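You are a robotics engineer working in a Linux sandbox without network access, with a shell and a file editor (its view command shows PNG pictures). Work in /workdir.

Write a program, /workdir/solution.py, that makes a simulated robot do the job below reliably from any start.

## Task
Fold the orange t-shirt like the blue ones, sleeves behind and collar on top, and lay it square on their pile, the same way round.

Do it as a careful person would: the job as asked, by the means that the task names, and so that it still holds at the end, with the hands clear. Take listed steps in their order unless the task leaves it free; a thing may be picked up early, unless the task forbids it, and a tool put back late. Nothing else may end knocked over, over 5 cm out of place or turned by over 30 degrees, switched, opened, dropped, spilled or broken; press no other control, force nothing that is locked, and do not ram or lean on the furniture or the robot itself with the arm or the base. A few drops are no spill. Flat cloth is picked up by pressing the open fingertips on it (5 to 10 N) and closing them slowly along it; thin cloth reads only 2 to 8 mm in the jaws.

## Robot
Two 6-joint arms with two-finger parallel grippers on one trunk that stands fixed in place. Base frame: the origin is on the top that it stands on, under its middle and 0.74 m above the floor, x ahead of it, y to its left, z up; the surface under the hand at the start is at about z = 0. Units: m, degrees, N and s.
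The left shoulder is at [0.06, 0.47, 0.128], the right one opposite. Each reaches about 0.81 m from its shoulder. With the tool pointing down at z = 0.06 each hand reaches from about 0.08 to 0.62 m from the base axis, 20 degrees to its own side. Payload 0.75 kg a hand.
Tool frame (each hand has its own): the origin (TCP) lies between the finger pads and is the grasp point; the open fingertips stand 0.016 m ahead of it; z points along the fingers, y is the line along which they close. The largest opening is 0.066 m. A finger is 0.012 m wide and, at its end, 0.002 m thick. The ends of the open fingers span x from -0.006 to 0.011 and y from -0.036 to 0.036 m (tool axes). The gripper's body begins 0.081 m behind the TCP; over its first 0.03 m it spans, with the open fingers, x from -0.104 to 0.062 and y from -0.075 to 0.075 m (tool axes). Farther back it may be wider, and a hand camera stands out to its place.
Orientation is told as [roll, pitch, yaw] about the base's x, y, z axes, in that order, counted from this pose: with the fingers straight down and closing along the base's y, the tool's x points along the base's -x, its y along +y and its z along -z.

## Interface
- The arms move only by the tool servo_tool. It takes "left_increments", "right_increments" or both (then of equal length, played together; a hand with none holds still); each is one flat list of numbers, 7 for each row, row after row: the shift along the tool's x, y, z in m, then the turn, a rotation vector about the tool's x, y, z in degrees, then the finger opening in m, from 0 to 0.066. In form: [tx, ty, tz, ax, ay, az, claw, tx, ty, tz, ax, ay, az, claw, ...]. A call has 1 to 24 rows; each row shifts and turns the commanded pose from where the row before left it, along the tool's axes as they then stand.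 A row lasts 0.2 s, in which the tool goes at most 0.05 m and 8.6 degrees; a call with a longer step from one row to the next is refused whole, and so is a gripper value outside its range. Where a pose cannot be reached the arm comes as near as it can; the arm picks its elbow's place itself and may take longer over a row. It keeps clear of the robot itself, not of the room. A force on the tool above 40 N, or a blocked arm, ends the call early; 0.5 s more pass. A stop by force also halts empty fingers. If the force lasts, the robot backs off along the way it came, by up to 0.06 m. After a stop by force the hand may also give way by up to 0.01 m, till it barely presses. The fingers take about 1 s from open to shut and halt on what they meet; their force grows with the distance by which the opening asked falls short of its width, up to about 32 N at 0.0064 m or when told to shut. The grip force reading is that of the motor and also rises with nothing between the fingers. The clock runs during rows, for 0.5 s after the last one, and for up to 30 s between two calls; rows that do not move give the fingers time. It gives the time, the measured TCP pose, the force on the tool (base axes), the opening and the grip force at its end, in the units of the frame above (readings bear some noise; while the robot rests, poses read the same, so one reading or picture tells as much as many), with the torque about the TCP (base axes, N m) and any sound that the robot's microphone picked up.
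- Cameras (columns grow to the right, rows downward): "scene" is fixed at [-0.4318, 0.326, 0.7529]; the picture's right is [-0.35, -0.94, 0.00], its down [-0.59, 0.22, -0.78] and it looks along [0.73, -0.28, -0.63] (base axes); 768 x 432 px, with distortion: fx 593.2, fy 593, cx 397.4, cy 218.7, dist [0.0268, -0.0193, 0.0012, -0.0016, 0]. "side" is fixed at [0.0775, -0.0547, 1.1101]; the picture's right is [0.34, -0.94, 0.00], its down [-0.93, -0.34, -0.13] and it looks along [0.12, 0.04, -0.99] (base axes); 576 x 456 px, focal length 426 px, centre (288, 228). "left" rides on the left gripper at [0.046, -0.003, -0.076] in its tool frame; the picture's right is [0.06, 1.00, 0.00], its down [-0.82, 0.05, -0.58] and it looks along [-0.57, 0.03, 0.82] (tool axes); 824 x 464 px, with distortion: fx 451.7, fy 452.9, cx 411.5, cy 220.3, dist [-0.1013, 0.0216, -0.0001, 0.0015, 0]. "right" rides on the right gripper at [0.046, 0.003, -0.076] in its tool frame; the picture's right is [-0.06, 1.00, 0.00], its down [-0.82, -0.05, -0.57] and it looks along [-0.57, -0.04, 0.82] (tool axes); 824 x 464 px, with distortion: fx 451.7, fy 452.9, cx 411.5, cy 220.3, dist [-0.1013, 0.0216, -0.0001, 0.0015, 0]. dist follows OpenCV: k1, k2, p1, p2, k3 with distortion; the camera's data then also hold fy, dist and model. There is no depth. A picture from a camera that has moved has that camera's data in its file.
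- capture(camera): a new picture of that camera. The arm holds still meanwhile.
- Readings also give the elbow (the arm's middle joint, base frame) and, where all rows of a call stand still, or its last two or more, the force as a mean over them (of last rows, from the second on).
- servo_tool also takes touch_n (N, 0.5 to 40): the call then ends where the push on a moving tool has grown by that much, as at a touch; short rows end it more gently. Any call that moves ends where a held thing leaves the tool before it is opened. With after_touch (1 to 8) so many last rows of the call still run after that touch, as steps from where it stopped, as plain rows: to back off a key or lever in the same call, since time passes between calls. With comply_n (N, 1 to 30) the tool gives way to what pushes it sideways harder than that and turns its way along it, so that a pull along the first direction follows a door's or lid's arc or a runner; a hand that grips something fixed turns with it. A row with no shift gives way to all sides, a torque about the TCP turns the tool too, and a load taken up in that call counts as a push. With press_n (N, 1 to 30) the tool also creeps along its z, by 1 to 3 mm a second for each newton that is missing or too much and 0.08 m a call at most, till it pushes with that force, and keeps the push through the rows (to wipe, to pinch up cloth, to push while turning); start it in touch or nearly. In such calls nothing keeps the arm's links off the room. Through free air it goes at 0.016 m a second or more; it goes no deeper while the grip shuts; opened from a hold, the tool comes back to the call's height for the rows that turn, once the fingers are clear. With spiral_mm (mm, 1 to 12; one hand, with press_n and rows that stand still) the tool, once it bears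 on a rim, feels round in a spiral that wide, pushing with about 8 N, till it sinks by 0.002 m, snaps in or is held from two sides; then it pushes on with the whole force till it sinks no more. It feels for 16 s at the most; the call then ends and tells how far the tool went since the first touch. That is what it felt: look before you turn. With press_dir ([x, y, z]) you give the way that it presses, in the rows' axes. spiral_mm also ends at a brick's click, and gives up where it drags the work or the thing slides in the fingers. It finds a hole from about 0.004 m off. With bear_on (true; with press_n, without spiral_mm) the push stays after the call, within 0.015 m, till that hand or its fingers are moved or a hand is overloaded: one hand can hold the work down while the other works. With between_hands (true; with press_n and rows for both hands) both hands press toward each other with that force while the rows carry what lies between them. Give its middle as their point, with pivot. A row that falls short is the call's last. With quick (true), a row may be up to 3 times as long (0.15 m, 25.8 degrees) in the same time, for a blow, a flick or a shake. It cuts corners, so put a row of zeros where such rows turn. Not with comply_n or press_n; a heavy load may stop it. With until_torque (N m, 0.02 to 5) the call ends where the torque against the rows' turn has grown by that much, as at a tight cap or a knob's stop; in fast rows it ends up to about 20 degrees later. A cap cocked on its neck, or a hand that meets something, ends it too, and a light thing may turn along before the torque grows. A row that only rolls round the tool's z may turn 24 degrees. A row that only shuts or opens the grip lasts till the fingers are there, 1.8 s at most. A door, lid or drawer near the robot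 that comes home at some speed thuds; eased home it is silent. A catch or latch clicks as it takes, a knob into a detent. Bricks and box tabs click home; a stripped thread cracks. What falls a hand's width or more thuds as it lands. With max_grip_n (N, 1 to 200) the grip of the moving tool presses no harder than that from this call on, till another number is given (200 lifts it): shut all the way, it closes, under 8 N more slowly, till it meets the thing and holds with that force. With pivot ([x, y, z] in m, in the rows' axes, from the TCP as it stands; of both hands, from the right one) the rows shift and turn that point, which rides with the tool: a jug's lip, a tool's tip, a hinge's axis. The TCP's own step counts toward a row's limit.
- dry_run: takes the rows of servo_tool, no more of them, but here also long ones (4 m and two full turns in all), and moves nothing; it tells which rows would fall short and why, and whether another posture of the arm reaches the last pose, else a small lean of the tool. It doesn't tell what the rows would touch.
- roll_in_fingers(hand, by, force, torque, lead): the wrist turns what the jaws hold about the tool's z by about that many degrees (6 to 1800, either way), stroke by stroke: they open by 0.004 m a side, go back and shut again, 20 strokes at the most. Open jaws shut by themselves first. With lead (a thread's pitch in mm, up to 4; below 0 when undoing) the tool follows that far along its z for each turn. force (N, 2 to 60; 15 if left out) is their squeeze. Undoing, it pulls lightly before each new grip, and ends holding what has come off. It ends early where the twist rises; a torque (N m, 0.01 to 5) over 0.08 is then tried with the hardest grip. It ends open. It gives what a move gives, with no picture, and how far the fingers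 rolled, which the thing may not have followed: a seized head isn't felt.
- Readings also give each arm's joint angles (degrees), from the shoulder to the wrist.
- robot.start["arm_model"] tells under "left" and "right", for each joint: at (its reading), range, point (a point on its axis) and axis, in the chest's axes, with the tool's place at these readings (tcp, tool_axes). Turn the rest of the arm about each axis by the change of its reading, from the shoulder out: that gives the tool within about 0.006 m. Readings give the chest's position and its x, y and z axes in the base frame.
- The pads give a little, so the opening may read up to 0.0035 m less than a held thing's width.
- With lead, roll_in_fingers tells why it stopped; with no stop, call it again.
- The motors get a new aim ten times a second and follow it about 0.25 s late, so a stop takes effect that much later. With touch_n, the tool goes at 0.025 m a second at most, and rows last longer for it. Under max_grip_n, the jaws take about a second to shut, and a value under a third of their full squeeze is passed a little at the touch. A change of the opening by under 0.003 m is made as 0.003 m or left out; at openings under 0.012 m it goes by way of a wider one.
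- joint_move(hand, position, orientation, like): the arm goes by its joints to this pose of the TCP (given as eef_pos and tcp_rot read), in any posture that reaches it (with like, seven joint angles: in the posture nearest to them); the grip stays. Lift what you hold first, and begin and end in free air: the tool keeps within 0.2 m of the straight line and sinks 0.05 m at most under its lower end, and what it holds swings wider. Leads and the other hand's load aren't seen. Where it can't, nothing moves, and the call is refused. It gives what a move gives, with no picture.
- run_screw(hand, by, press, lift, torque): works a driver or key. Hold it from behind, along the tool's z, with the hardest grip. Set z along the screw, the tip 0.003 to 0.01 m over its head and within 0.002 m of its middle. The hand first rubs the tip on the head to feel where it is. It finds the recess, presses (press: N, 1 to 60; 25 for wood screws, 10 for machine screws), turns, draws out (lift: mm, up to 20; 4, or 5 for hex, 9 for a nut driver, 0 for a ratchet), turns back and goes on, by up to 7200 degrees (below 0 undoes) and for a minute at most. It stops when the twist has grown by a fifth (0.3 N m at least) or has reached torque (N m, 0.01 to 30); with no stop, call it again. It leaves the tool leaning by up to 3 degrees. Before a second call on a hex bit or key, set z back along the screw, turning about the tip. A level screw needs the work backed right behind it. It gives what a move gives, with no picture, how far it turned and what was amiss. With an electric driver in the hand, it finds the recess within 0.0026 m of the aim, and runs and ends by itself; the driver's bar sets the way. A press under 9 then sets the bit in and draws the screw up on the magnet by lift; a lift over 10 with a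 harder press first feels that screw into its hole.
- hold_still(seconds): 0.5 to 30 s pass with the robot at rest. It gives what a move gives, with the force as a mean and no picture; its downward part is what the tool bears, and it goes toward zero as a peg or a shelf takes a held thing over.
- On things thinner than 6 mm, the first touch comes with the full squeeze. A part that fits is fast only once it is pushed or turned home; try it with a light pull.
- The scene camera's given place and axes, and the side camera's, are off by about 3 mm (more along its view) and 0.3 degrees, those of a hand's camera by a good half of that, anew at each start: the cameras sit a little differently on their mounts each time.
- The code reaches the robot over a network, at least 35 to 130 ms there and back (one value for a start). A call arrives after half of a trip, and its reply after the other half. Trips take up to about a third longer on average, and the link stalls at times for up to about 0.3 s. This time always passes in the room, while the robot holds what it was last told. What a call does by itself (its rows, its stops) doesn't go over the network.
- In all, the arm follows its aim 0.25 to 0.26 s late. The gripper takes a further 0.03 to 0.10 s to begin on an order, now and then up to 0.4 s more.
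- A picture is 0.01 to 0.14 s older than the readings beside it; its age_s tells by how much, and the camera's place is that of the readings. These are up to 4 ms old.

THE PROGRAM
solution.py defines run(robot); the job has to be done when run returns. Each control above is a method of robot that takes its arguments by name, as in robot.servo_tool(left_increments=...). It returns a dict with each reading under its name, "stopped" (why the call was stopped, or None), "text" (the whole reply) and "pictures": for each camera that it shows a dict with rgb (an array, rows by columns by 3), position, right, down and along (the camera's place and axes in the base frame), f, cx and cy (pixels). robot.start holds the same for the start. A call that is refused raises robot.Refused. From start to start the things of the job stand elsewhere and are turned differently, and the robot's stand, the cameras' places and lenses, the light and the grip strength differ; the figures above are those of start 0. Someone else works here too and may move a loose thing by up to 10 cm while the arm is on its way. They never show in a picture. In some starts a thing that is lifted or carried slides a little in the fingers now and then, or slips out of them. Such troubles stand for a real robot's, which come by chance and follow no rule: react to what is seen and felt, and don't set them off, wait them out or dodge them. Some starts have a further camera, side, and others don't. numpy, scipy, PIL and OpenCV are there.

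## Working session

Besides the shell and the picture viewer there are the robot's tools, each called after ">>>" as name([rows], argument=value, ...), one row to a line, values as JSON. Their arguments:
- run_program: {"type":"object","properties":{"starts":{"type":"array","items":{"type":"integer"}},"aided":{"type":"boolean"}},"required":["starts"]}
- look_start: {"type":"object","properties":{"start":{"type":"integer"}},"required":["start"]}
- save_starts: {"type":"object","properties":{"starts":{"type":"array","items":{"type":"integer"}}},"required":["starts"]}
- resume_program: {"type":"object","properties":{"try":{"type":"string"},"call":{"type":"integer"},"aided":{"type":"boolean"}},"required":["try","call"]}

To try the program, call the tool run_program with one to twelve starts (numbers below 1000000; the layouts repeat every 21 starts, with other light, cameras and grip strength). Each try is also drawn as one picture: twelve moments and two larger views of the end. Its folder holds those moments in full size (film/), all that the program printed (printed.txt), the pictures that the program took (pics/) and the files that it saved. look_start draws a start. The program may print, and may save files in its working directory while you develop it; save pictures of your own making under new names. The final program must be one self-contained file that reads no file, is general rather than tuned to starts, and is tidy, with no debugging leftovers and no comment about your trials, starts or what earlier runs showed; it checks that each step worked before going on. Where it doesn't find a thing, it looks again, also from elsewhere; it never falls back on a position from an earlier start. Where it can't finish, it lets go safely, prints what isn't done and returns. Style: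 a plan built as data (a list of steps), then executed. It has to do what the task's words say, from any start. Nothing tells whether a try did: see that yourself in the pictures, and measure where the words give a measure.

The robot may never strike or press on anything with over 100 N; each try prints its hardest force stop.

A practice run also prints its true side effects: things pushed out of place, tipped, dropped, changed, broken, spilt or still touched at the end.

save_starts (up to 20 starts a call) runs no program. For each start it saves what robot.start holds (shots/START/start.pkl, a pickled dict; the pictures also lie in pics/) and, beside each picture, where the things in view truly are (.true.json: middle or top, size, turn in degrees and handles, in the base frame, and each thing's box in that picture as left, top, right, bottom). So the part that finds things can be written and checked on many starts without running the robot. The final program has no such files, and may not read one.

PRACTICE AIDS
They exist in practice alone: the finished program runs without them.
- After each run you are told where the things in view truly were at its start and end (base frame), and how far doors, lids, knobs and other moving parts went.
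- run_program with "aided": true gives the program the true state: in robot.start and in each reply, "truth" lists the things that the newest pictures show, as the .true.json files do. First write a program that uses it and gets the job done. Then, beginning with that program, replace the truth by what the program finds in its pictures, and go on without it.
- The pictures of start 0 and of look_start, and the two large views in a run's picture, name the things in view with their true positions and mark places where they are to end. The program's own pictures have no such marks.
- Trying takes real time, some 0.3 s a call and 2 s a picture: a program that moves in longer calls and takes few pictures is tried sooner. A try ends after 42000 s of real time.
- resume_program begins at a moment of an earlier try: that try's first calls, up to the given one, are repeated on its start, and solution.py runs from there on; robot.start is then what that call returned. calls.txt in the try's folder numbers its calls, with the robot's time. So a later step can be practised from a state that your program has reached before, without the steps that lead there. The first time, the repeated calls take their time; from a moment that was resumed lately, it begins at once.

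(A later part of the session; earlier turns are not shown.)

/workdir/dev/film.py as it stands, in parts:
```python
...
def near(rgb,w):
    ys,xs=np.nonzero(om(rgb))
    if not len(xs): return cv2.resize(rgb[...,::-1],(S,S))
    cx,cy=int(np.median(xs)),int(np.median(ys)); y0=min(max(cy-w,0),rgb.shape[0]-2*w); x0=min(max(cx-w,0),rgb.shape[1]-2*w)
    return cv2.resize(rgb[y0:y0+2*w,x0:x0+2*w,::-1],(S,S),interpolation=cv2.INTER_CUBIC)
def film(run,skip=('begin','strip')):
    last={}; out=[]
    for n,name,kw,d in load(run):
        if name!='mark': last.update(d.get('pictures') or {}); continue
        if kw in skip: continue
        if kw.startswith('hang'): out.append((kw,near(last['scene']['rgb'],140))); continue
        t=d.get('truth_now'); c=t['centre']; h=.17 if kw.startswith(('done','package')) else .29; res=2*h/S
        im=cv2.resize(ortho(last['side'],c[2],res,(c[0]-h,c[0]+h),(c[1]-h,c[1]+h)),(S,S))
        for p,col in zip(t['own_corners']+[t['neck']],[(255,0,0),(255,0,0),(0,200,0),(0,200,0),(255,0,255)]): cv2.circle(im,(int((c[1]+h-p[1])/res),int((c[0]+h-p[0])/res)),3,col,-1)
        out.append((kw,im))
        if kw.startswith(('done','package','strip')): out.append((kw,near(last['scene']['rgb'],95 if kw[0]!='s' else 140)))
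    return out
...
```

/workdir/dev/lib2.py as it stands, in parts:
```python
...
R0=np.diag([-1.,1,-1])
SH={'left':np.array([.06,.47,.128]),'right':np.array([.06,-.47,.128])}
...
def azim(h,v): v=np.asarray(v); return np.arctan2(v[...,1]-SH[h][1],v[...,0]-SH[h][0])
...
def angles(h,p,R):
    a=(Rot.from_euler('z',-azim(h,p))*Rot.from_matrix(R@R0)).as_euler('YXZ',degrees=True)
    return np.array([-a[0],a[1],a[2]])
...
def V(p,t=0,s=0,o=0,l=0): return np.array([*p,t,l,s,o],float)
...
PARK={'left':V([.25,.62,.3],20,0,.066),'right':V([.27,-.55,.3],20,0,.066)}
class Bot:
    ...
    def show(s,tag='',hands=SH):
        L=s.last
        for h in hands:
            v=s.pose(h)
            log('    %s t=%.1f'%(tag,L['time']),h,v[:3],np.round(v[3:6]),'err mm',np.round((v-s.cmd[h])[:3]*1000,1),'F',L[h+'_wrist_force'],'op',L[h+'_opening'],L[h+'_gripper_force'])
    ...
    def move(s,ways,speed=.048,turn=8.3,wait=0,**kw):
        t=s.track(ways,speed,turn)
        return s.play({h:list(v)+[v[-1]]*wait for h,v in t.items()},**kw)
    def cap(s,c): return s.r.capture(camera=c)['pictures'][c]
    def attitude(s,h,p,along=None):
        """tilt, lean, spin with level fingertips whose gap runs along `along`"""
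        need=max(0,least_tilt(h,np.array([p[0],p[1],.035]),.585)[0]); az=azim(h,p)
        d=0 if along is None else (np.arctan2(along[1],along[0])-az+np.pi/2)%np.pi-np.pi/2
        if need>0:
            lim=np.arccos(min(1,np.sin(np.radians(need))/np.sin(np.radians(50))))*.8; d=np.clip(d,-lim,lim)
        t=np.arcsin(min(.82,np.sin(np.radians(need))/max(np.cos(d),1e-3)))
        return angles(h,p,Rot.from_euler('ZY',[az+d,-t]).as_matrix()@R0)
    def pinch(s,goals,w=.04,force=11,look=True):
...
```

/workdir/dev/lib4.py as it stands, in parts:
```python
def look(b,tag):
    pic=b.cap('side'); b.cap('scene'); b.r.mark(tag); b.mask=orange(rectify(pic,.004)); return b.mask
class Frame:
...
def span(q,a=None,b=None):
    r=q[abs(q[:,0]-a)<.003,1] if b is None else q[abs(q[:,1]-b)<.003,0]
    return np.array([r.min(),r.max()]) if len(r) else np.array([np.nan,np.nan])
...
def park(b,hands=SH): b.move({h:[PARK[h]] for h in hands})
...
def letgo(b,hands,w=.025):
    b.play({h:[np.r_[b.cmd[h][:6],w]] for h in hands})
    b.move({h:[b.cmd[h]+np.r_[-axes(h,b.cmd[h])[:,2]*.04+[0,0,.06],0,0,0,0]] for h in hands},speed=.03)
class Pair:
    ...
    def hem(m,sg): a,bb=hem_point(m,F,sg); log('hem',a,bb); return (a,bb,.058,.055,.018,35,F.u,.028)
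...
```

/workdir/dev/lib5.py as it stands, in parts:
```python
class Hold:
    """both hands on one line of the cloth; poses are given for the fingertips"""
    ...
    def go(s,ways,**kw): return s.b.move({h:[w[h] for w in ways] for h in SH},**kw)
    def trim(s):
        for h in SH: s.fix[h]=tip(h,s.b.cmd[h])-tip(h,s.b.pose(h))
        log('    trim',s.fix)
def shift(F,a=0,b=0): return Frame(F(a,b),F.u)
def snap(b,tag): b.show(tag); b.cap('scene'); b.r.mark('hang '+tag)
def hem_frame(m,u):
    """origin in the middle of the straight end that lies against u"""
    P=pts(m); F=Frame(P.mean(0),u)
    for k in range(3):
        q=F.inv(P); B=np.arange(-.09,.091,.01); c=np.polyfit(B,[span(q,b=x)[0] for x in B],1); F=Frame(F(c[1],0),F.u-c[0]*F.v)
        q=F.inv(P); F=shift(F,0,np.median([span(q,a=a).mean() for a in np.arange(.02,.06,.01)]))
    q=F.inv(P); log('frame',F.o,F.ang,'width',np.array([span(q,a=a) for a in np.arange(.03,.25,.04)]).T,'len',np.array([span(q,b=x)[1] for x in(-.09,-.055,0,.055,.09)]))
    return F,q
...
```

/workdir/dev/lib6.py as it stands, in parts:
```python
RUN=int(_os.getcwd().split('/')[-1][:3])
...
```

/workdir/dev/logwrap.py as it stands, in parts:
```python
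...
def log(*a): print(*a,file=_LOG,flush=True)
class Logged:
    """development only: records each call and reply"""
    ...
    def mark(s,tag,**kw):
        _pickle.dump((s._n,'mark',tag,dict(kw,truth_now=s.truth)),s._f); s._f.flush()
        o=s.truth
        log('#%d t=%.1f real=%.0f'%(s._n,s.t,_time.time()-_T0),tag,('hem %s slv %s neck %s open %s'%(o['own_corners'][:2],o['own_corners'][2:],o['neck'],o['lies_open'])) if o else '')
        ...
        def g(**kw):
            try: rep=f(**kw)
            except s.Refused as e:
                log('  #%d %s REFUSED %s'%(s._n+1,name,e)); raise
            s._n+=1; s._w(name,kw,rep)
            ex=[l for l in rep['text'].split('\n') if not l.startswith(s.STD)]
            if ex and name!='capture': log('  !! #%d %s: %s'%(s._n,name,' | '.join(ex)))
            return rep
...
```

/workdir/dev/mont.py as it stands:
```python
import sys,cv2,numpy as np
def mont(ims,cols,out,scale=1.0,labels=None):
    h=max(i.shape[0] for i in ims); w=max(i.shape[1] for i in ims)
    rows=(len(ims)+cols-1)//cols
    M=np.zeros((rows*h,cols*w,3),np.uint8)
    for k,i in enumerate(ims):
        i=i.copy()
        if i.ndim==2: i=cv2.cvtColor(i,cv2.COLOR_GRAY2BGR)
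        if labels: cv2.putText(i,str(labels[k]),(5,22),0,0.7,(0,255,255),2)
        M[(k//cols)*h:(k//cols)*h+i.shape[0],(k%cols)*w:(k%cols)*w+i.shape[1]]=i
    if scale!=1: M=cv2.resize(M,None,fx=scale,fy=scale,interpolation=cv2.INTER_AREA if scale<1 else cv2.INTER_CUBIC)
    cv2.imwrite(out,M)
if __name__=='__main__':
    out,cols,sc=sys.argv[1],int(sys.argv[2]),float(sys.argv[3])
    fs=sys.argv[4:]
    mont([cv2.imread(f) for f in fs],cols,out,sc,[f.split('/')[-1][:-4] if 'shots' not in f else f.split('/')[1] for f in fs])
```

```bash
cd /workdir; python3 dev/film.py view/a.png 6 runs/027_start7 runs/028_start7; grep -hv 'aim\|offset' runs/02[78]_start7/log.txt | cut -c1-230 | grep -v '^   *\(lifted\|over\|end\|package\|tent\) '
```

```text
#2 t=167.0 real=132 begin hem [[0.174, 0.144, 0.006], [0.152, 0.125, 0.002]] slv [[0.473, 0.232, 0.017], [0.483, 0.142, 0.001]] neck [0.563, 0.194, 0.002] open 0.51
strip [0.138 0.158] 4.943112990530407 L 0.446 [[-0.088 -0.088 -0.09  -0.088 -0.089 -0.089 -0.087 -0.087 -0.086 -0.086 -0.086 -0.087 -0.085 -0.085 -0.085]
 [ 0.081  0.083  0.087  0.089  0.09   0.092  0.092  0.092  0.091  0.091  0.089  0.089  0.084  0.082  0.076]]
    landed {'left': array([-3.428,  3.396]), 'right': array([-3.479, -4.685])} 0
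    shut t=180.6 left [0.353 0.246 0.021] [ 23. -21. -44.] err mm [ 7.6 -1.7 13. ] F [-4.0, 1.2, 17.8] op 0.004 8.5
    shut t=180.6 right [0.365 0.118 0.026] [29. 16. 29.] err mm [7.2 0.9 6.8] F [5.4, 5.8, 8.9] op 0.0028 10.0
    short right 0.0
    trim {'left': array([ 0.004, -0.001,  0.007]), 'right': array([0.002, 0.   , 0.024])}
#15 t=184.0 real=226 hang tent hem [[0.33, 0.211, 0.002], [0.3, 0.178, 0.002]] slv [[0.444, 0.213, 0.014], [0.424, 0.187, 0.001]] neck [0.536, 0.212, 0.002] open 0.3
#21 t=194.8 real=263 package hem [[0.276, 0.211, 0.001], [0.252, 0.167, 0.002]] slv [[0.332, 0.163, 0.014], [0.319, 0.184, 0.024]] neck [0.378, 0.206, 0.002] open 0.31
strip [0.156 0.169] 4.619358130181292 L 0.224 [[-0.101 -0.1   -0.101 -0.102 -0.105 -0.106 -0.107 -0.108 -0.109 -0.109 -0.11  -0.109 -0.11  -0.109 -0.11 ]
 [ 0.095  0.097  0.1    0.101  0.102  0.109  0.112  0.119  0.118  0.11   0.111  0.108  0.107  0.106  0.103]]
a 0.17857366029181726
    landed {'left': array([-6.477,  4.999]), 'right': array([-1.557, -3.489])} 0
    shut t=208.4 left [0.336 0.259 0.021] [ 19. -18. -45.] err mm [ 3.8 -1.4  9.1] F [-2.2, 0.4, 12.9] op 0.0077 16.1
    shut t=208.4 right [0.335 0.099 0.026] [35. 18. 26.] err mm [ 1.4  4.6 12.1] F [1.1, 1.3, 11.5] op 0.0062 10.3
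#33 t=212.0 real=390 hang package hem [[0.284, 0.21, 0.001], [0.257, 0.167, 0.002]] slv [[0.203, 0.147, 0.173], [0.252, 0.277, 0.131]] neck [0.23, 0.185, 0.236] open 0.19
    trim {'left': array([-0.003, -0.004,  0.013]), 'right': array([-0.001, -0.001,  0.001])}
#35 t=215.6 real=422 hang over hem [[0.172, -0.019, 0.014], [0.211, -0.023, 0.022]] slv [[0.133, -0.221, 0.181], [0.128, -0.094, 0.105]] neck [0.156, -0.166, 0.234] open 0.27
#37 t=218.6 real=448 hang end hem [[0.173, -0.018, 0.012], [0.212, -0.024, 0.023]] slv [[0.243, -0.164, 0.049], [0.152, -0.076, 0.059]] neck [0.312, -0.083, 0.066] open 0.33
#42 t=226.8 real=473 done hem [[0.173, -0.018, 0.011], [0.212, -0.025, 0.021]] slv [[0.242, -0.164, 0.05], [0.151, -0.077, 0.059]] neck [0.324, -0.088, 0.043] open 0.36
#2 t=167.0 real=2 begin hem [[0.174, 0.144, 0.006], [0.152, 0.125, 0.002]] slv [[0.473, 0.232, 0.017], [0.483, 0.142, 0.001]] neck [0.563, 0.194, 0.002] open 0.51
strip [0.138 0.158] 4.911260592701464 L 0.446 [[-0.088 -0.088 -0.09  -0.088 -0.089 -0.089 -0.087 -0.087 -0.086 -0.086 -0.086 -0.086 -0.086 -0.085 -0.085]
 [ 0.081  0.083  0.087  0.089  0.09   0.092  0.092  0.092  0.091  0.091  0.089  0.089  0.084  0.082  0.076]]
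    landed {'left': array([-2.248,  5.826]), 'right': array([-2.976, -7.556])} 0
    shut t=181.0 left [0.234 0.234 0.021] [ 28. -15. -28.] err mm [ 7.4 -4.8 11.3] F [-2.5, 2.8, 14.5] op 0.0065 4.2
    shut t=181.0 right [0.244 0.111 0.027] [32. 12. 20.] err mm [4.5 1.4 8.3] F [-3.2, -5.9, 8.3] op 0.0031 33.1
    trim {'left': array([ 0.004, -0.001,  0.001]), 'right': array([0.002, 0.003, 0.007])}
#15 t=184.8 real=93 hang tent hem [[0.28, 0.217, 0.002], [0.296, 0.133, 0.02]] slv [[0.459, 0.232, 0.017], [0.465, 0.141, 0.001]] neck [0.546, 0.192, 0.002] open 0.31
#21 t=194.3 real=127 package1 hem [[0.262, 0.218, 0.002], [0.27, 0.14, 0.002]] slv [[0.439, 0.233, 0.017], [0.446, 0.141, 0.001]] neck [0.527, 0.192, 0.002] open 0.39
strip [0.206 0.175] 2.640737625590539 L 0.339 [[-0.096 -0.095 -0.092 -0.089 -0.088 -0.087 -0.086 -0.087 -0.085 -0.086 -0.087 -0.086 -0.085 -0.086 -0.085]
 [ 0.086  0.103  0.086  0.087  0.086  0.087  0.089  0.09   0.089  0.088  0.087  0.086  0.085  0.082  0.078]]
    landed {'left': array([-4.389,  4.101]), 'right': array([-2.183, -6.688])} 0
    shut t=207.8 left [0.318 0.244 0.021] [ 24. -21. -42.] err mm [ 8.1 -2.  11.8] F [-1.4, 1.7, 16.2] op 0.0028 33.0
    shut t=207.8 right [0.317 0.123 0.026] [30. 14. 23.] err mm [3.8 1.4 7.3] F [-6.1, -9.8, 7.9] op 0.0056 3.5
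    trim {'left': array([ 0.003, -0.002,  0.007]), 'right': array([0.003, 0.004, 0.028])}
#34 t=211.4 real=236 hang tent hem [[0.26, 0.225, 0.002], [0.276, 0.147, 0.002]] slv [[0.356, 0.226, 0.021], [0.351, 0.17, 0.004]] neck [0.458, 0.19, 0.002] open 0.28
#40 t=222.1 real=284 package hem [[0.244, 0.224, 0.002], [0.253, 0.145, 0.007]] slv [[0.268, 0.228, 0.028], [0.27, 0.176, 0.004]] neck [0.36, 0.21, 0.002] open 0.28
strip [0.144 0.177] 8.870197630914335 L 0.221 [[-0.094 -0.098 -0.1   -0.099 -0.101 -0.1   -0.096 -0.094 -0.093 -0.094 -0.095 -0.094 -0.094 -0.093 -0.093]
 [ 0.098  0.097  0.095  0.095  0.096  0.096  0.098  0.097  0.097  0.098  0.096  0.096  0.095  0.093  0.091]]
a 0.17618345575700228
    landed {'left': array([-5.549,  4.514]), 'right': array([-3.769, -6.065])} 0
    shut t=235.6 left [0.316 0.264 0.022] [ 20. -16. -39.] err mm [ 3.4 -2.3  8.9] F [-4.5, 0.9, 13.5] op 0.0059 24.5
    shut t=235.6 right [0.325 0.147 0.027] [34. 19. 27.] err mm [ 1.1  4.  10.2] F [-5.1, -9.3, 9.3] op 0.004 9.7
#52 t=239.2 real=396 hang package hem [[0.252, 0.227, 0.002], [0.257, 0.147, 0.005]] slv [[0.273, 0.075, 0.084], [0.229, 0.242, 0.125]] neck [0.205, 0.185, 0.224] open 0.17
    trim {'left': array([-0.002, -0.002,  0.012]), 'right': array([-0.001, -0.002,  0.002])}
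#54 t=242.9 real=421 hang over hem [[0.122, 0.029, 0.002], [0.196, -0.004, 0.007]] slv [[0.238, -0.285, 0.108], [0.148, -0.11, 0.106]] neck [0.151, -0.19, 0.231] open 0.29
#56 t=245.9 real=446 hang end hem [[0.122, 0.029, 0.002], [0.196, -0.004, 0.005]] slv [[0.25, -0.237, 0.001], [0.178, -0.11, 0.052]] neck [0.31, -0.107, 0.069] open 0.36
#61 t=254.0 real=471 done hem [[0.121, 0.029, 0.002], [0.196, -0.004, 0.005]] slv [[0.249, -0.24, 0.002], [0.177, -0.111, 0.051]] neck [0.326, -0.093, 0.043] open 0.38
```

View /workdir/view/a.png

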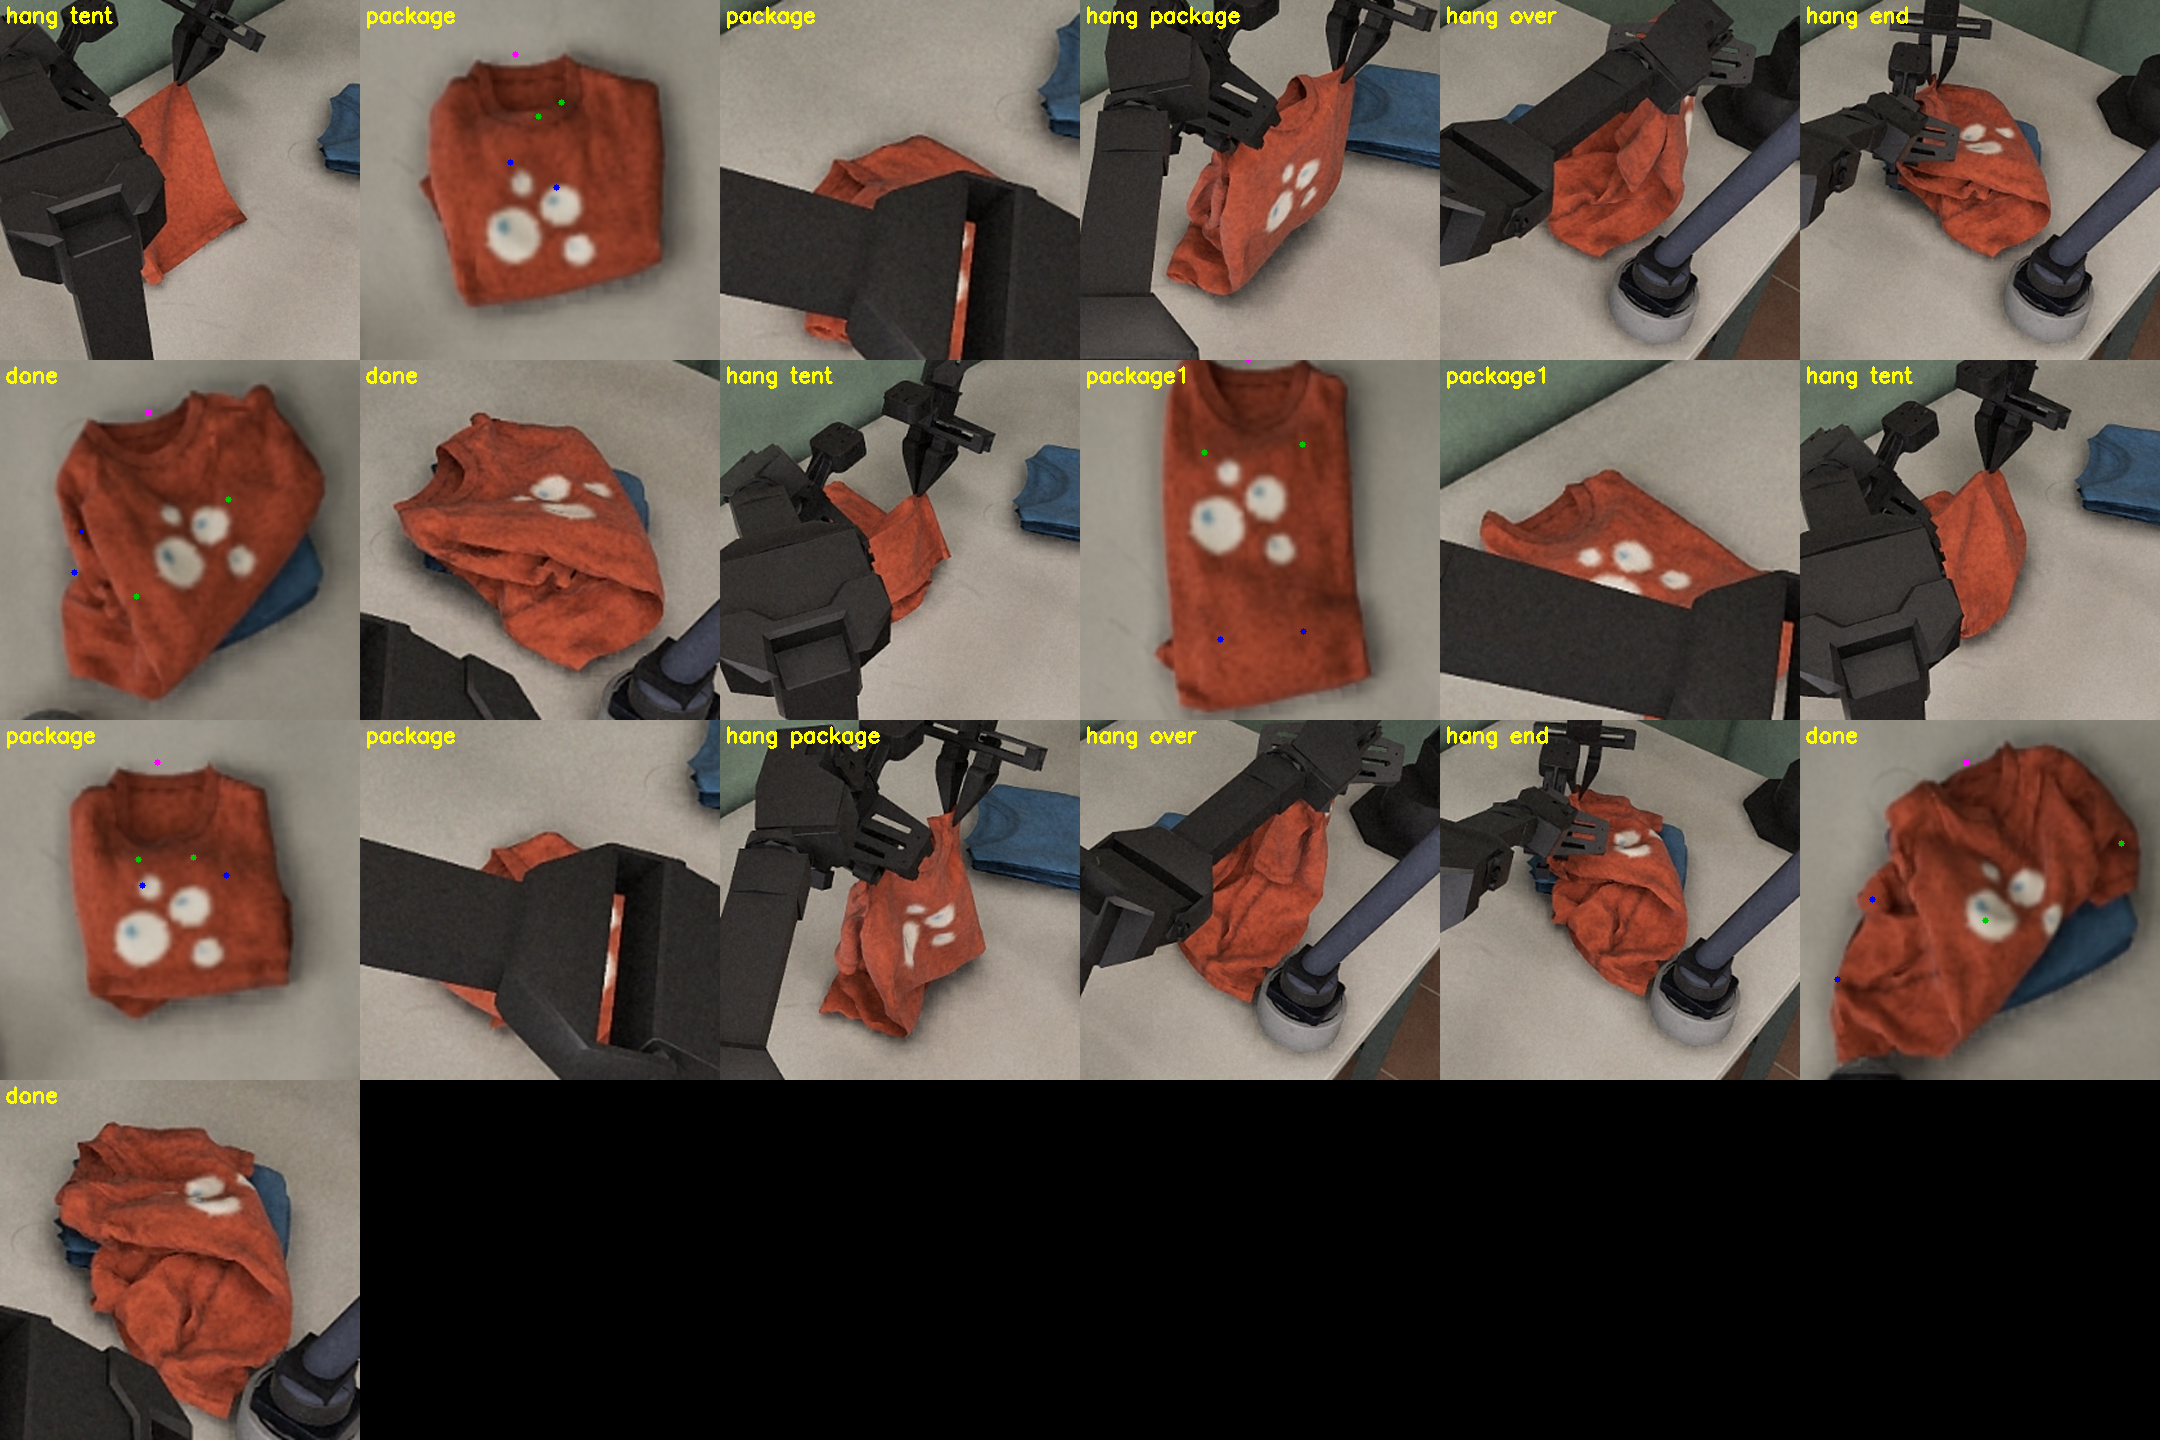

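```bash
cd /workdir
python3 - <<'E'
import sys; sys.path.insert(0,'dev')
from util import *
ims=[]
for f,box in (('10_189s.png',None),('07_176s.png',None),('08_180s.png',None)):
    im=cv2.imread('runs/017_start7/film/'+f); print(im.shape)
im=cv2.imread('runs/017_start7/film.png'); print(im.shape)
E
```

```text
(400, 640, 3)
(400, 640, 3)
(400, 640, 3)
(1000, 1280, 3)
```

View /workdir/runs/017_start7/film.png

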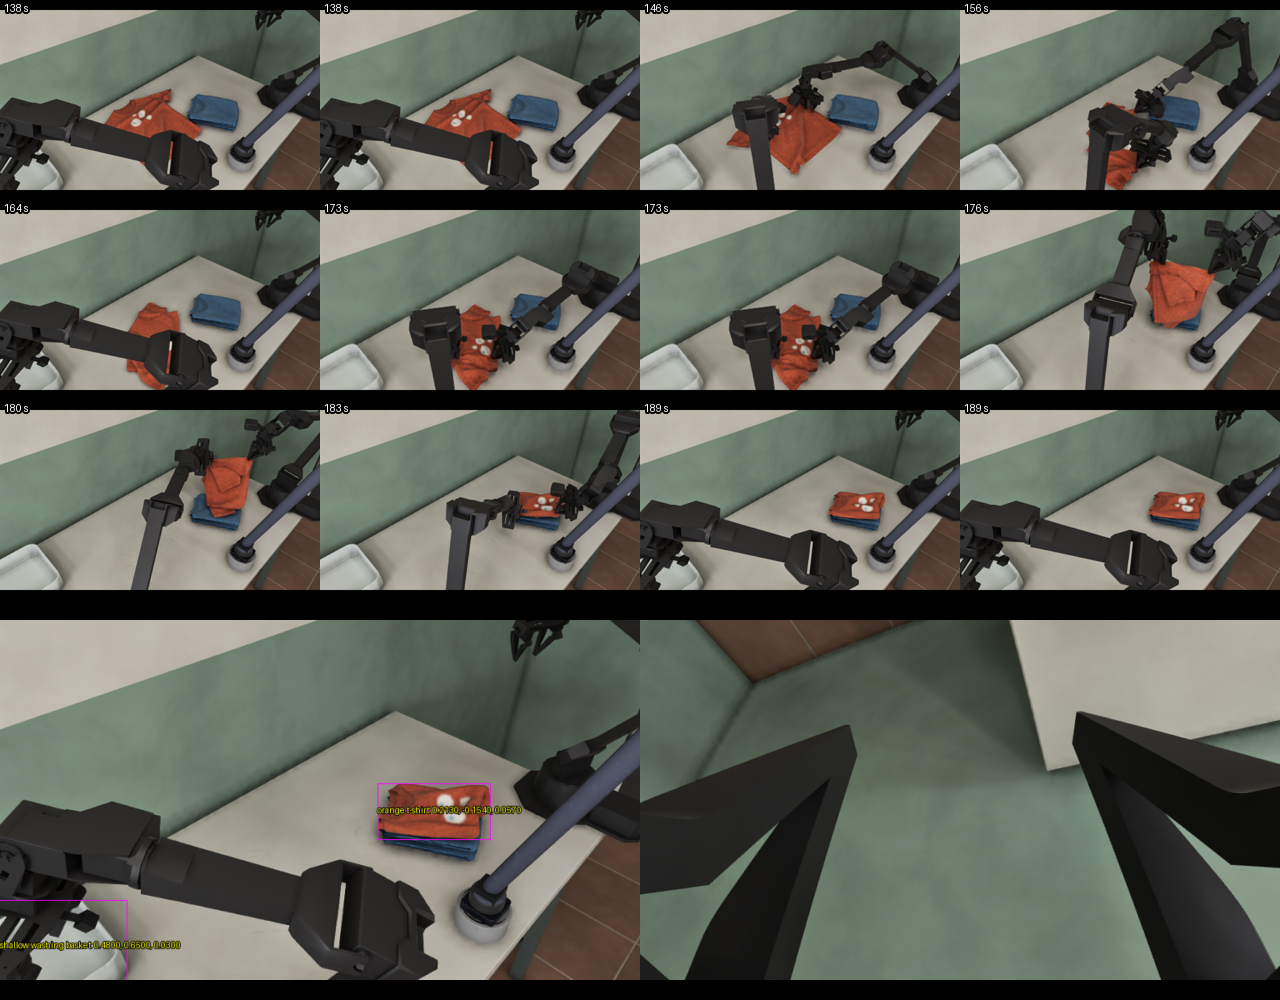

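```bash
cd /workdir; cat > dev/e29.py <<'E'
def camera_over(h,p,z,yaw=0):
    """pose whose hand camera looks straight down on p"""
    t=35; R=Rot.from_euler('ZY',[yaw+180,-t],degrees=True).as_matrix()@R0
    q=np.r_[p,z]-R@[.046,0,-.076]; return np.r_[q,angles(h,q,R),.066]
def close(b,P,tag):
    p=P(-.0,0); h='right'; az=azim(h,p); q=np.r_[p-.0*np.array([np.cos(az),np.sin(az)]),.26]
    b.move({h:[V(np.r_[q[:2]+.09*np.array([np.cos(az),np.sin(az)]),q[2]],0,0,.066)]}); b.cap(h); b.r.mark('close '+tag); park(b,[h])
def half(robot,b,m):
    F,q=hem_frame(m,(1,0)); low=.172; e=span(q,a=low); G=Frame((.228,.088),45)
    pinch(b,{'left':(F(low,e[1]-.018),F.v,.034,0),'right':(F(low,e[0]+.018),F.v,.034,0)})
    H=Hold(b,F,.02)
    H.go([H.at(H.F,.12),H.at(shift(G,.255),.26)],wait=1)
    H.go([H.at(shift(G,.25),.215),H.at(shift(G,.06),.06,G.v,(-15,-20)),H.at(shift(G,.005),.016,G.v,(-25,-40))],speed=.035)
    letgo(b,SH,.02); park(b); return look(b,'half')
def side(robot,b,m,path,W=.095):
    F,q=hem_frame(m,45); L=np.mean([span(q,b=x)[1] for x in(-.055,.055)]); a0,a1=.022,L-.052; log('L',L)
    pinch(b,{'left':(F(a1,W),F.u,.04,-12),'right':(F(a0,W),F.u,.04,22)})
    H=Hold(b,F,.018); P=Frame(robot.pile['centre'],robot.pile['yaw']+90); T=shift(P,(a0+a1)/2-L/2); top=.042; edge=W+.15-.018
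    def at(far,near,z,roll=(0,0),a=0): return H.at(Frame(T(a,(far+near)/2),T.ang+np.degrees(np.arcsin((far-near)/(a1-a0)))),top+z,T.u,roll)
    H.go([H.at(shift(H.F,0,-.06),.2),at(.14,.14,edge+.09)],wait=1); H.trim()
    for k,ways in enumerate(path(at,edge)): H.go(ways,speed=.025); snap(b,'z%d'%k)
    letgo(b,SH,.025); park(b); look(b,'done'); close(b,P,'done'); return P
def pat(b,P):
    h='right'; p=P(-.085,-.06); g=np.r_[p,.15,b.attitude(h,p,P.u),0]
    b.move({h:[g]}); b.move({h:[np.r_[p,.066,g[3:]]]},speed=.02,wait=1); b.show('pat',[h]); b.move({h:[g]}); park(b,[h]); look(b,'done pat'); close(b,P,'pat')
PATHS=[lambda at,e:[[at(.06,.06,e+.03),at(-.03,-.03,e-.005),at(-.065,-.075,e-.04)],[at(-.065,-.075,e-.08),at(-.03,-.03,e-.12)],[at(.06,.06,.06,(-35,-5)),at(.092,.092,.022,(-45,-10))]],
       lambda at,e:[[at(.06,.06,e+.03),at(-.02,-.04,e-.005,a=-.015),at(-.06,-.12,e-.06,a=-.015)],[at(-.055,-.1,e-.09,a=-.015),at(-.02,-.02,e-.11,a=-.01)],[at(.06,.06,.07,(-35,-5)),at(.092,.092,.022,(-45,-10))]],
       lambda at,e:[[at(.06,.06,e+.03),at(-.02,-.02,e-.005),at(-.045,-.06,e-.05)],[at(-.045,-.06,e-.13),at(-.01,-.01,.06,(-15,0))],[at(.05,.05,.035,(-35,-5)),at(.092,.092,.022,(-45,-10))]]]
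def run(robot):
    robot=Logged(robot); robot.pile={'centre':[.232,-.139,.03],'yaw':-62.}; b=Bot(robot); b.cmd={h:PARK[h].copy() for h in SH}
    m=look(b,'begin')
    if robot.start['time']<150: m=half(robot,b,m)
    P=side(robot,b,m,PATHS[(RUN+1)%3]); pat(b,P)
E
python3 - <<'E'
s=open('/workdir/dev/film.py').read()
s=s.replace("        if kw.startswith('hang'):","        if kw.startswith('close'): out.append((kw,near(last['right']['rgb'],232))); continue\n        if kw.startswith('hang'):")
open('/workdir/dev/film.py','w').write(s)
E
cd dev; cat logwrap.py lib2.py lib4.py lib5.py lib6.py e29.py > ../solution.py; cd ..; for k in 997 998 999; do python3 dev/fake.py runs/017_start7 20 $k; grep -v '!!' /tmp/${k}_start0/log.txt | cut -c1-110 | grep 'short\| z. \| pat ' | grep -v '^#'; done
```

```text
    z0 t=177.3 left [ 0.309 -0.139  0.232] [ 40. -12. 106.] err mm [-3.5 -2.2  8.6] F [0, 0, 0] op 0.003 30
    z0 t=177.3 right [ 0.175 -0.239  0.234] [ 27. -14. -25.] err mm [-5.3  0.3 -2.1] F [0, 0, 0] op 0.003 30
    z1 t=179.2 left [ 0.295 -0.116  0.118] [ 20. -11.  99.] err mm [-4.1 -4.1  8.3] F [0, 0, 0] op 0.003 30
    z1 t=179.2 right [ 0.151 -0.193  0.117] [ 23. -20. -39.] err mm [-5.3  0.4 -2. ] F [0, 0, 0] op 0.003 30
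    z2 t=180.9 left [ 0.244 -0.02   0.075] [47. -7. 99.] err mm [-4.3 -4.8  7. ] F [0, 0, 0] op 0.003 30
    z2 t=180.9 right [ 0.101 -0.101  0.079] [ 11. -30. -49.] err mm [-6.1  0.  -2. ] F [0, 0, 0] op 0.003 30
    pat t=197.4 right [ 0.18  -0.231  0.064] [  0.  -0. -35.] err mm [-4.9  0.8 -2.1] F [0, 0, 0] op 0.003 30
    z0 t=177.3 left [ 0.319 -0.156  0.241] [ 47. -12. 103.] err mm [-3.5 -2.1  8.8] F [0, 0, 0] op 0.003 30
    z0 t=177.3 right [ 0.182 -0.251  0.244] [ 27. -14. -25.] err mm [-5.2  0.4 -2.1] F [0, 0, 0] op 0.003 30
    z1 t=179.0 left [ 0.304 -0.13   0.164] [ 29. -12.  99.] err mm [-3.9 -3.4  8.5] F [0, 0, 0] op 0.003 30
    z1 t=179.0 right [ 0.16  -0.211  0.164] [ 24. -19. -36.] err mm [-5.3  0.4 -2.1] F [0, 0, 0] op 0.003 30
    z2 t=181.1 left [ 0.244 -0.02   0.075] [47. -7. 99.] err mm [-4.3 -4.8  7. ] F [0, 0, 0] op 0.003 30
    z2 t=181.1 right [ 0.101 -0.101  0.079] [ 11. -30. -49.] err mm [-6.1  0.  -2. ] F [0, 0, 0] op 0.003 30
    pat t=197.6 right [ 0.18  -0.231  0.064] [  0.  -0. -35.] err mm [-4.9  0.8 -2.1] F [0, 0, 0] op 0.003 30
    z0 t=177.7 left [ 0.294 -0.16   0.222] [ 42. -10. 127.] err mm [-3.6 -2.4  9. ] F [0, 0, 0] op 0.003 30
    z0 t=177.7 right [ 0.2   -0.299  0.224] [30.  1.  2.] err mm [-4.7  0.6 -2.2] F [0, 0, 0] op 0.003 30
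    z1 t=179.4 left [ 0.291 -0.126  0.174] [ 27. -12. 100.] err mm [-3.8 -3.2  8.5] F [0, 0, 0] op 0.003 30
    z1 t=179.4 right [ 0.146 -0.207  0.174] [ 23. -20. -39.] err mm [-5.4  0.2 -2.1] F [0, 0, 0] op 0.003 30
    z2 t=181.5 left [ 0.244 -0.02   0.075] [47. -7. 99.] err mm [-4.3 -4.8  7. ] F [0, 0, 0] op 0.003 30
    z2 t=181.5 right [ 0.101 -0.101  0.079] [ 11. -30. -49.] err mm [-6.1  0.  -2. ] F [0, 0, 0] op 0.003 30
    pat t=198.0 right [ 0.18  -0.231  0.064] [  0.  -0. -35.] err mm [-4.9  0.8 -2.1] F [0, 0, 0] op 0.003 30
```

>>> resume_program(try="007_start7", call=81, aided=true)

```text
start 7: the program ran to its end; ended at 222 s after 54 calls; force stops 0; side effects: none; picture: runs/029_start7/film.png
truly, at the start (base frame, m): orange t-shirt middle [0.158, 0.177, 0.028], its own corners (two of the hem, then the upper outer ends) [[0.121, 0.141, 0.002], [0.133, 0.201, 0.002], [0.092, 0.215, 0.01], [0.183, 0.112, 0.001]], the middle of its top edge [0.214, 0.205, 0.015], 20% lying open; shallow washing basket middle [0.48, 0.65, 0.03], turned -90.0 degrees; folded blue t-shirt middle [0.24, -0.138, 0.031], turned -64.0 degrees; folded blue t-shirt middle [0.237, -0.138, 0.01], turned -66.0 degrees
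truly, at the end (base frame, m): orange t-shirt middle [0.209, -0.139, 0.059], its own corners (two of the hem, then the upper outer ends) [[0.277, -0.062, 0.053], [0.232, -0.097, 0.05], [0.184, -0.065, 0.039], [0.256, -0.151, 0.051]], the middle of its top edge [0.317, -0.085, 0.043], 25% lying open; shallow washing basket middle [0.48, 0.65, 0.03], turned -90.0 degrees
```

```bash
cd /workdir; python3 dev/film.py view/a.png 5 runs/029_start7; grep -hv 'aim\|offset' runs/029_start7/log.txt | cut -c1-200 | grep -v '^   *\(lifted\|over\|end\|package\|tent\) '
```

```text
#2 t=138.3 real=1 begin hem [[0.185, 0.273, 0.007], [0.199, -0.011, 0.008]] slv [[0.499, -0.128, 0.009], [0.489, 0.362, 0.005]] neck [0.562, 0.116, 0.002] open 0.82
frame [0.191 0.129] -0.0806702210148518 width [[-0.143 -0.143 -0.153 -0.159 -0.161 -0.163]
 [ 0.143  0.143  0.145  0.147  0.147  0.201]] len [0.361 0.375 0.363 0.367 0.349]
    landed {'left': array([-1.442,  2.066]), 'right': array([-3.743, -6.454])} 1
    shut t=152.8 left [0.364 0.25  0.018] [  1.   0. -55.] err mm [ 5.6 -1.   9.7] F [-2.9, 2.1, 11.9] op 0.004 6.8
    shut t=152.8 right [0.369 0.005 0.02 ] [ 1. -1. 34.] err mm [8.4 1.  9.1] F [5.1, 8.0, 11.1] op 0.0034 32.6
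#20 t=169.2 real=148 half hem [[0.264, 0.293, 0.002], [0.468, 0.079, 0.002]] slv [[0.521, 0.011, 0.004], [0.193, 0.25, 0.001]] neck [0.392, 0.237, 0.002] open 0.54
frame [0.241 0.071] 45.86355036377799 width [[-0.161 -0.197 -0.223 -0.237 -0.162 -0.05 ]
 [ 0.159  0.177  0.193  0.187  0.131  0.064]] len [0.212 0.227 0.222 0.224 0.213]
L 0.2252573724556668
    landed {'left': array([-3.54 ,  3.159]), 'right': array([-1.025, -7.211])} 0
    shut t=183.4 left [0.302 0.262 0.019] [  1. -11.  87.] err mm [ 6.6 -1.4 10.7] F [-1.9, 1.4, 17.4] op 0.0074 13.4
    shut t=183.4 right [0.189 0.162 0.029] [ 20. -12. -30.] err mm [-0.5  4.  10.8] F [-3.2, -8.4, 10.3] op 0.0028 4.8
    trim {'left': array([0.004, 0.002, 0.007]), 'right': array([-0.   , -0.006,  0.014])}
    z0 t=190.1 left [ 0.306 -0.163  0.24 ] [ 48. -11. 100.] err mm [-11.   -4.3  -5.8] F [0.0, -4.1, 3.9] op 0.0065 10.9
    z0 t=190.1 right [ 0.173 -0.272  0.259] [ 20. -11. -26.] err mm [0.  1.8 0.5] F [0.8, 6.9, 4.7] op 0.0025 4.1
#33 t=190.1 real=283 hang z0 hem [[0.316, -0.176, 0.18], [0.238, -0.114, 0.059]] slv [[0.187, -0.065, 0.043], [0.249, -0.182, 0.098]] neck [0.352, -0.166, 0.154] open 0.2
    z1 t=191.9 left [ 0.295 -0.133  0.161] [ 29. -11.  96.] err mm [-7.8 -1.4 -7.7] F [-11.6, 19.9, -5.8] op 0.0065 10.5
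    z1 t=191.9 right [ 0.155 -0.234  0.18 ] [ 17. -15. -37.] err mm [ 3.6 -0.5  1.3] F [2.3, 1.1, 3.8] op 0.0025 4.4
#35 t=191.9 real=300 hang z1 hem [[0.304, -0.145, 0.097], [0.24, -0.116, 0.061]] slv [[0.186, -0.065, 0.043], [0.248, -0.191, 0.051]] neck [0.35, -0.159, 0.078] open 0.22
    z2 t=194.2 left [ 0.24  -0.021  0.07 ] [44. -6. 95.] err mm [ -2.6  -0.2 -11.6] F [3.5, -11.1, -2.9] op 0.0065 10.9
    z2 t=194.2 right [ 0.1   -0.128  0.09 ] [  5. -25. -51.] err mm [ 6.9 -4.4 -3.3] F [3.0, -7.0, -0.2] op 0.0025 4.3
#37 t=194.2 real=325 hang z2 hem [[0.275, -0.058, 0.052], [0.232, -0.096, 0.049]] slv [[0.184, -0.064, 0.039], [0.256, -0.15, 0.051]] neck [0.316, -0.081, 0.043] open 0.23
#42 t=200.6 real=353 done hem [[0.277, -0.062, 0.053], [0.232, -0.097, 0.05]] slv [[0.184, -0.065, 0.039], [0.256, -0.151, 0.051]] neck [0.317, -0.085, 0.043] open 0.24
#44 t=204.1 real=356 close done hem [[0.277, -0.062, 0.053], [0.232, -0.097, 0.05]] slv [[0.184, -0.065, 0.039], [0.256, -0.151, 0.051]] neck [0.317, -0.085, 0.043] open 0.24
    pat t=211.8 right [ 0.181 -0.243  0.069] [  0.  -1. -34.] err mm [3.1 0.4 2.9] F [1.0, 0.8, 4.0] op 0.0 24.0
#51 t=215.1 real=375 done pat hem [[0.277, -0.062, 0.053], [0.232, -0.097, 0.05]] slv [[0.184, -0.065, 0.039], [0.256, -0.151, 0.051]] neck [0.317, -0.085, 0.043] open 0.25
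#53 t=218.6 real=378 close pat hem [[0.277, -0.062, 0.053], [0.232, -0.097, 0.05]] slv [[0.184, -0.065, 0.039], [0.256, -0.151, 0.051]] neck [0.317, -0.085, 0.043] open 0.25
```

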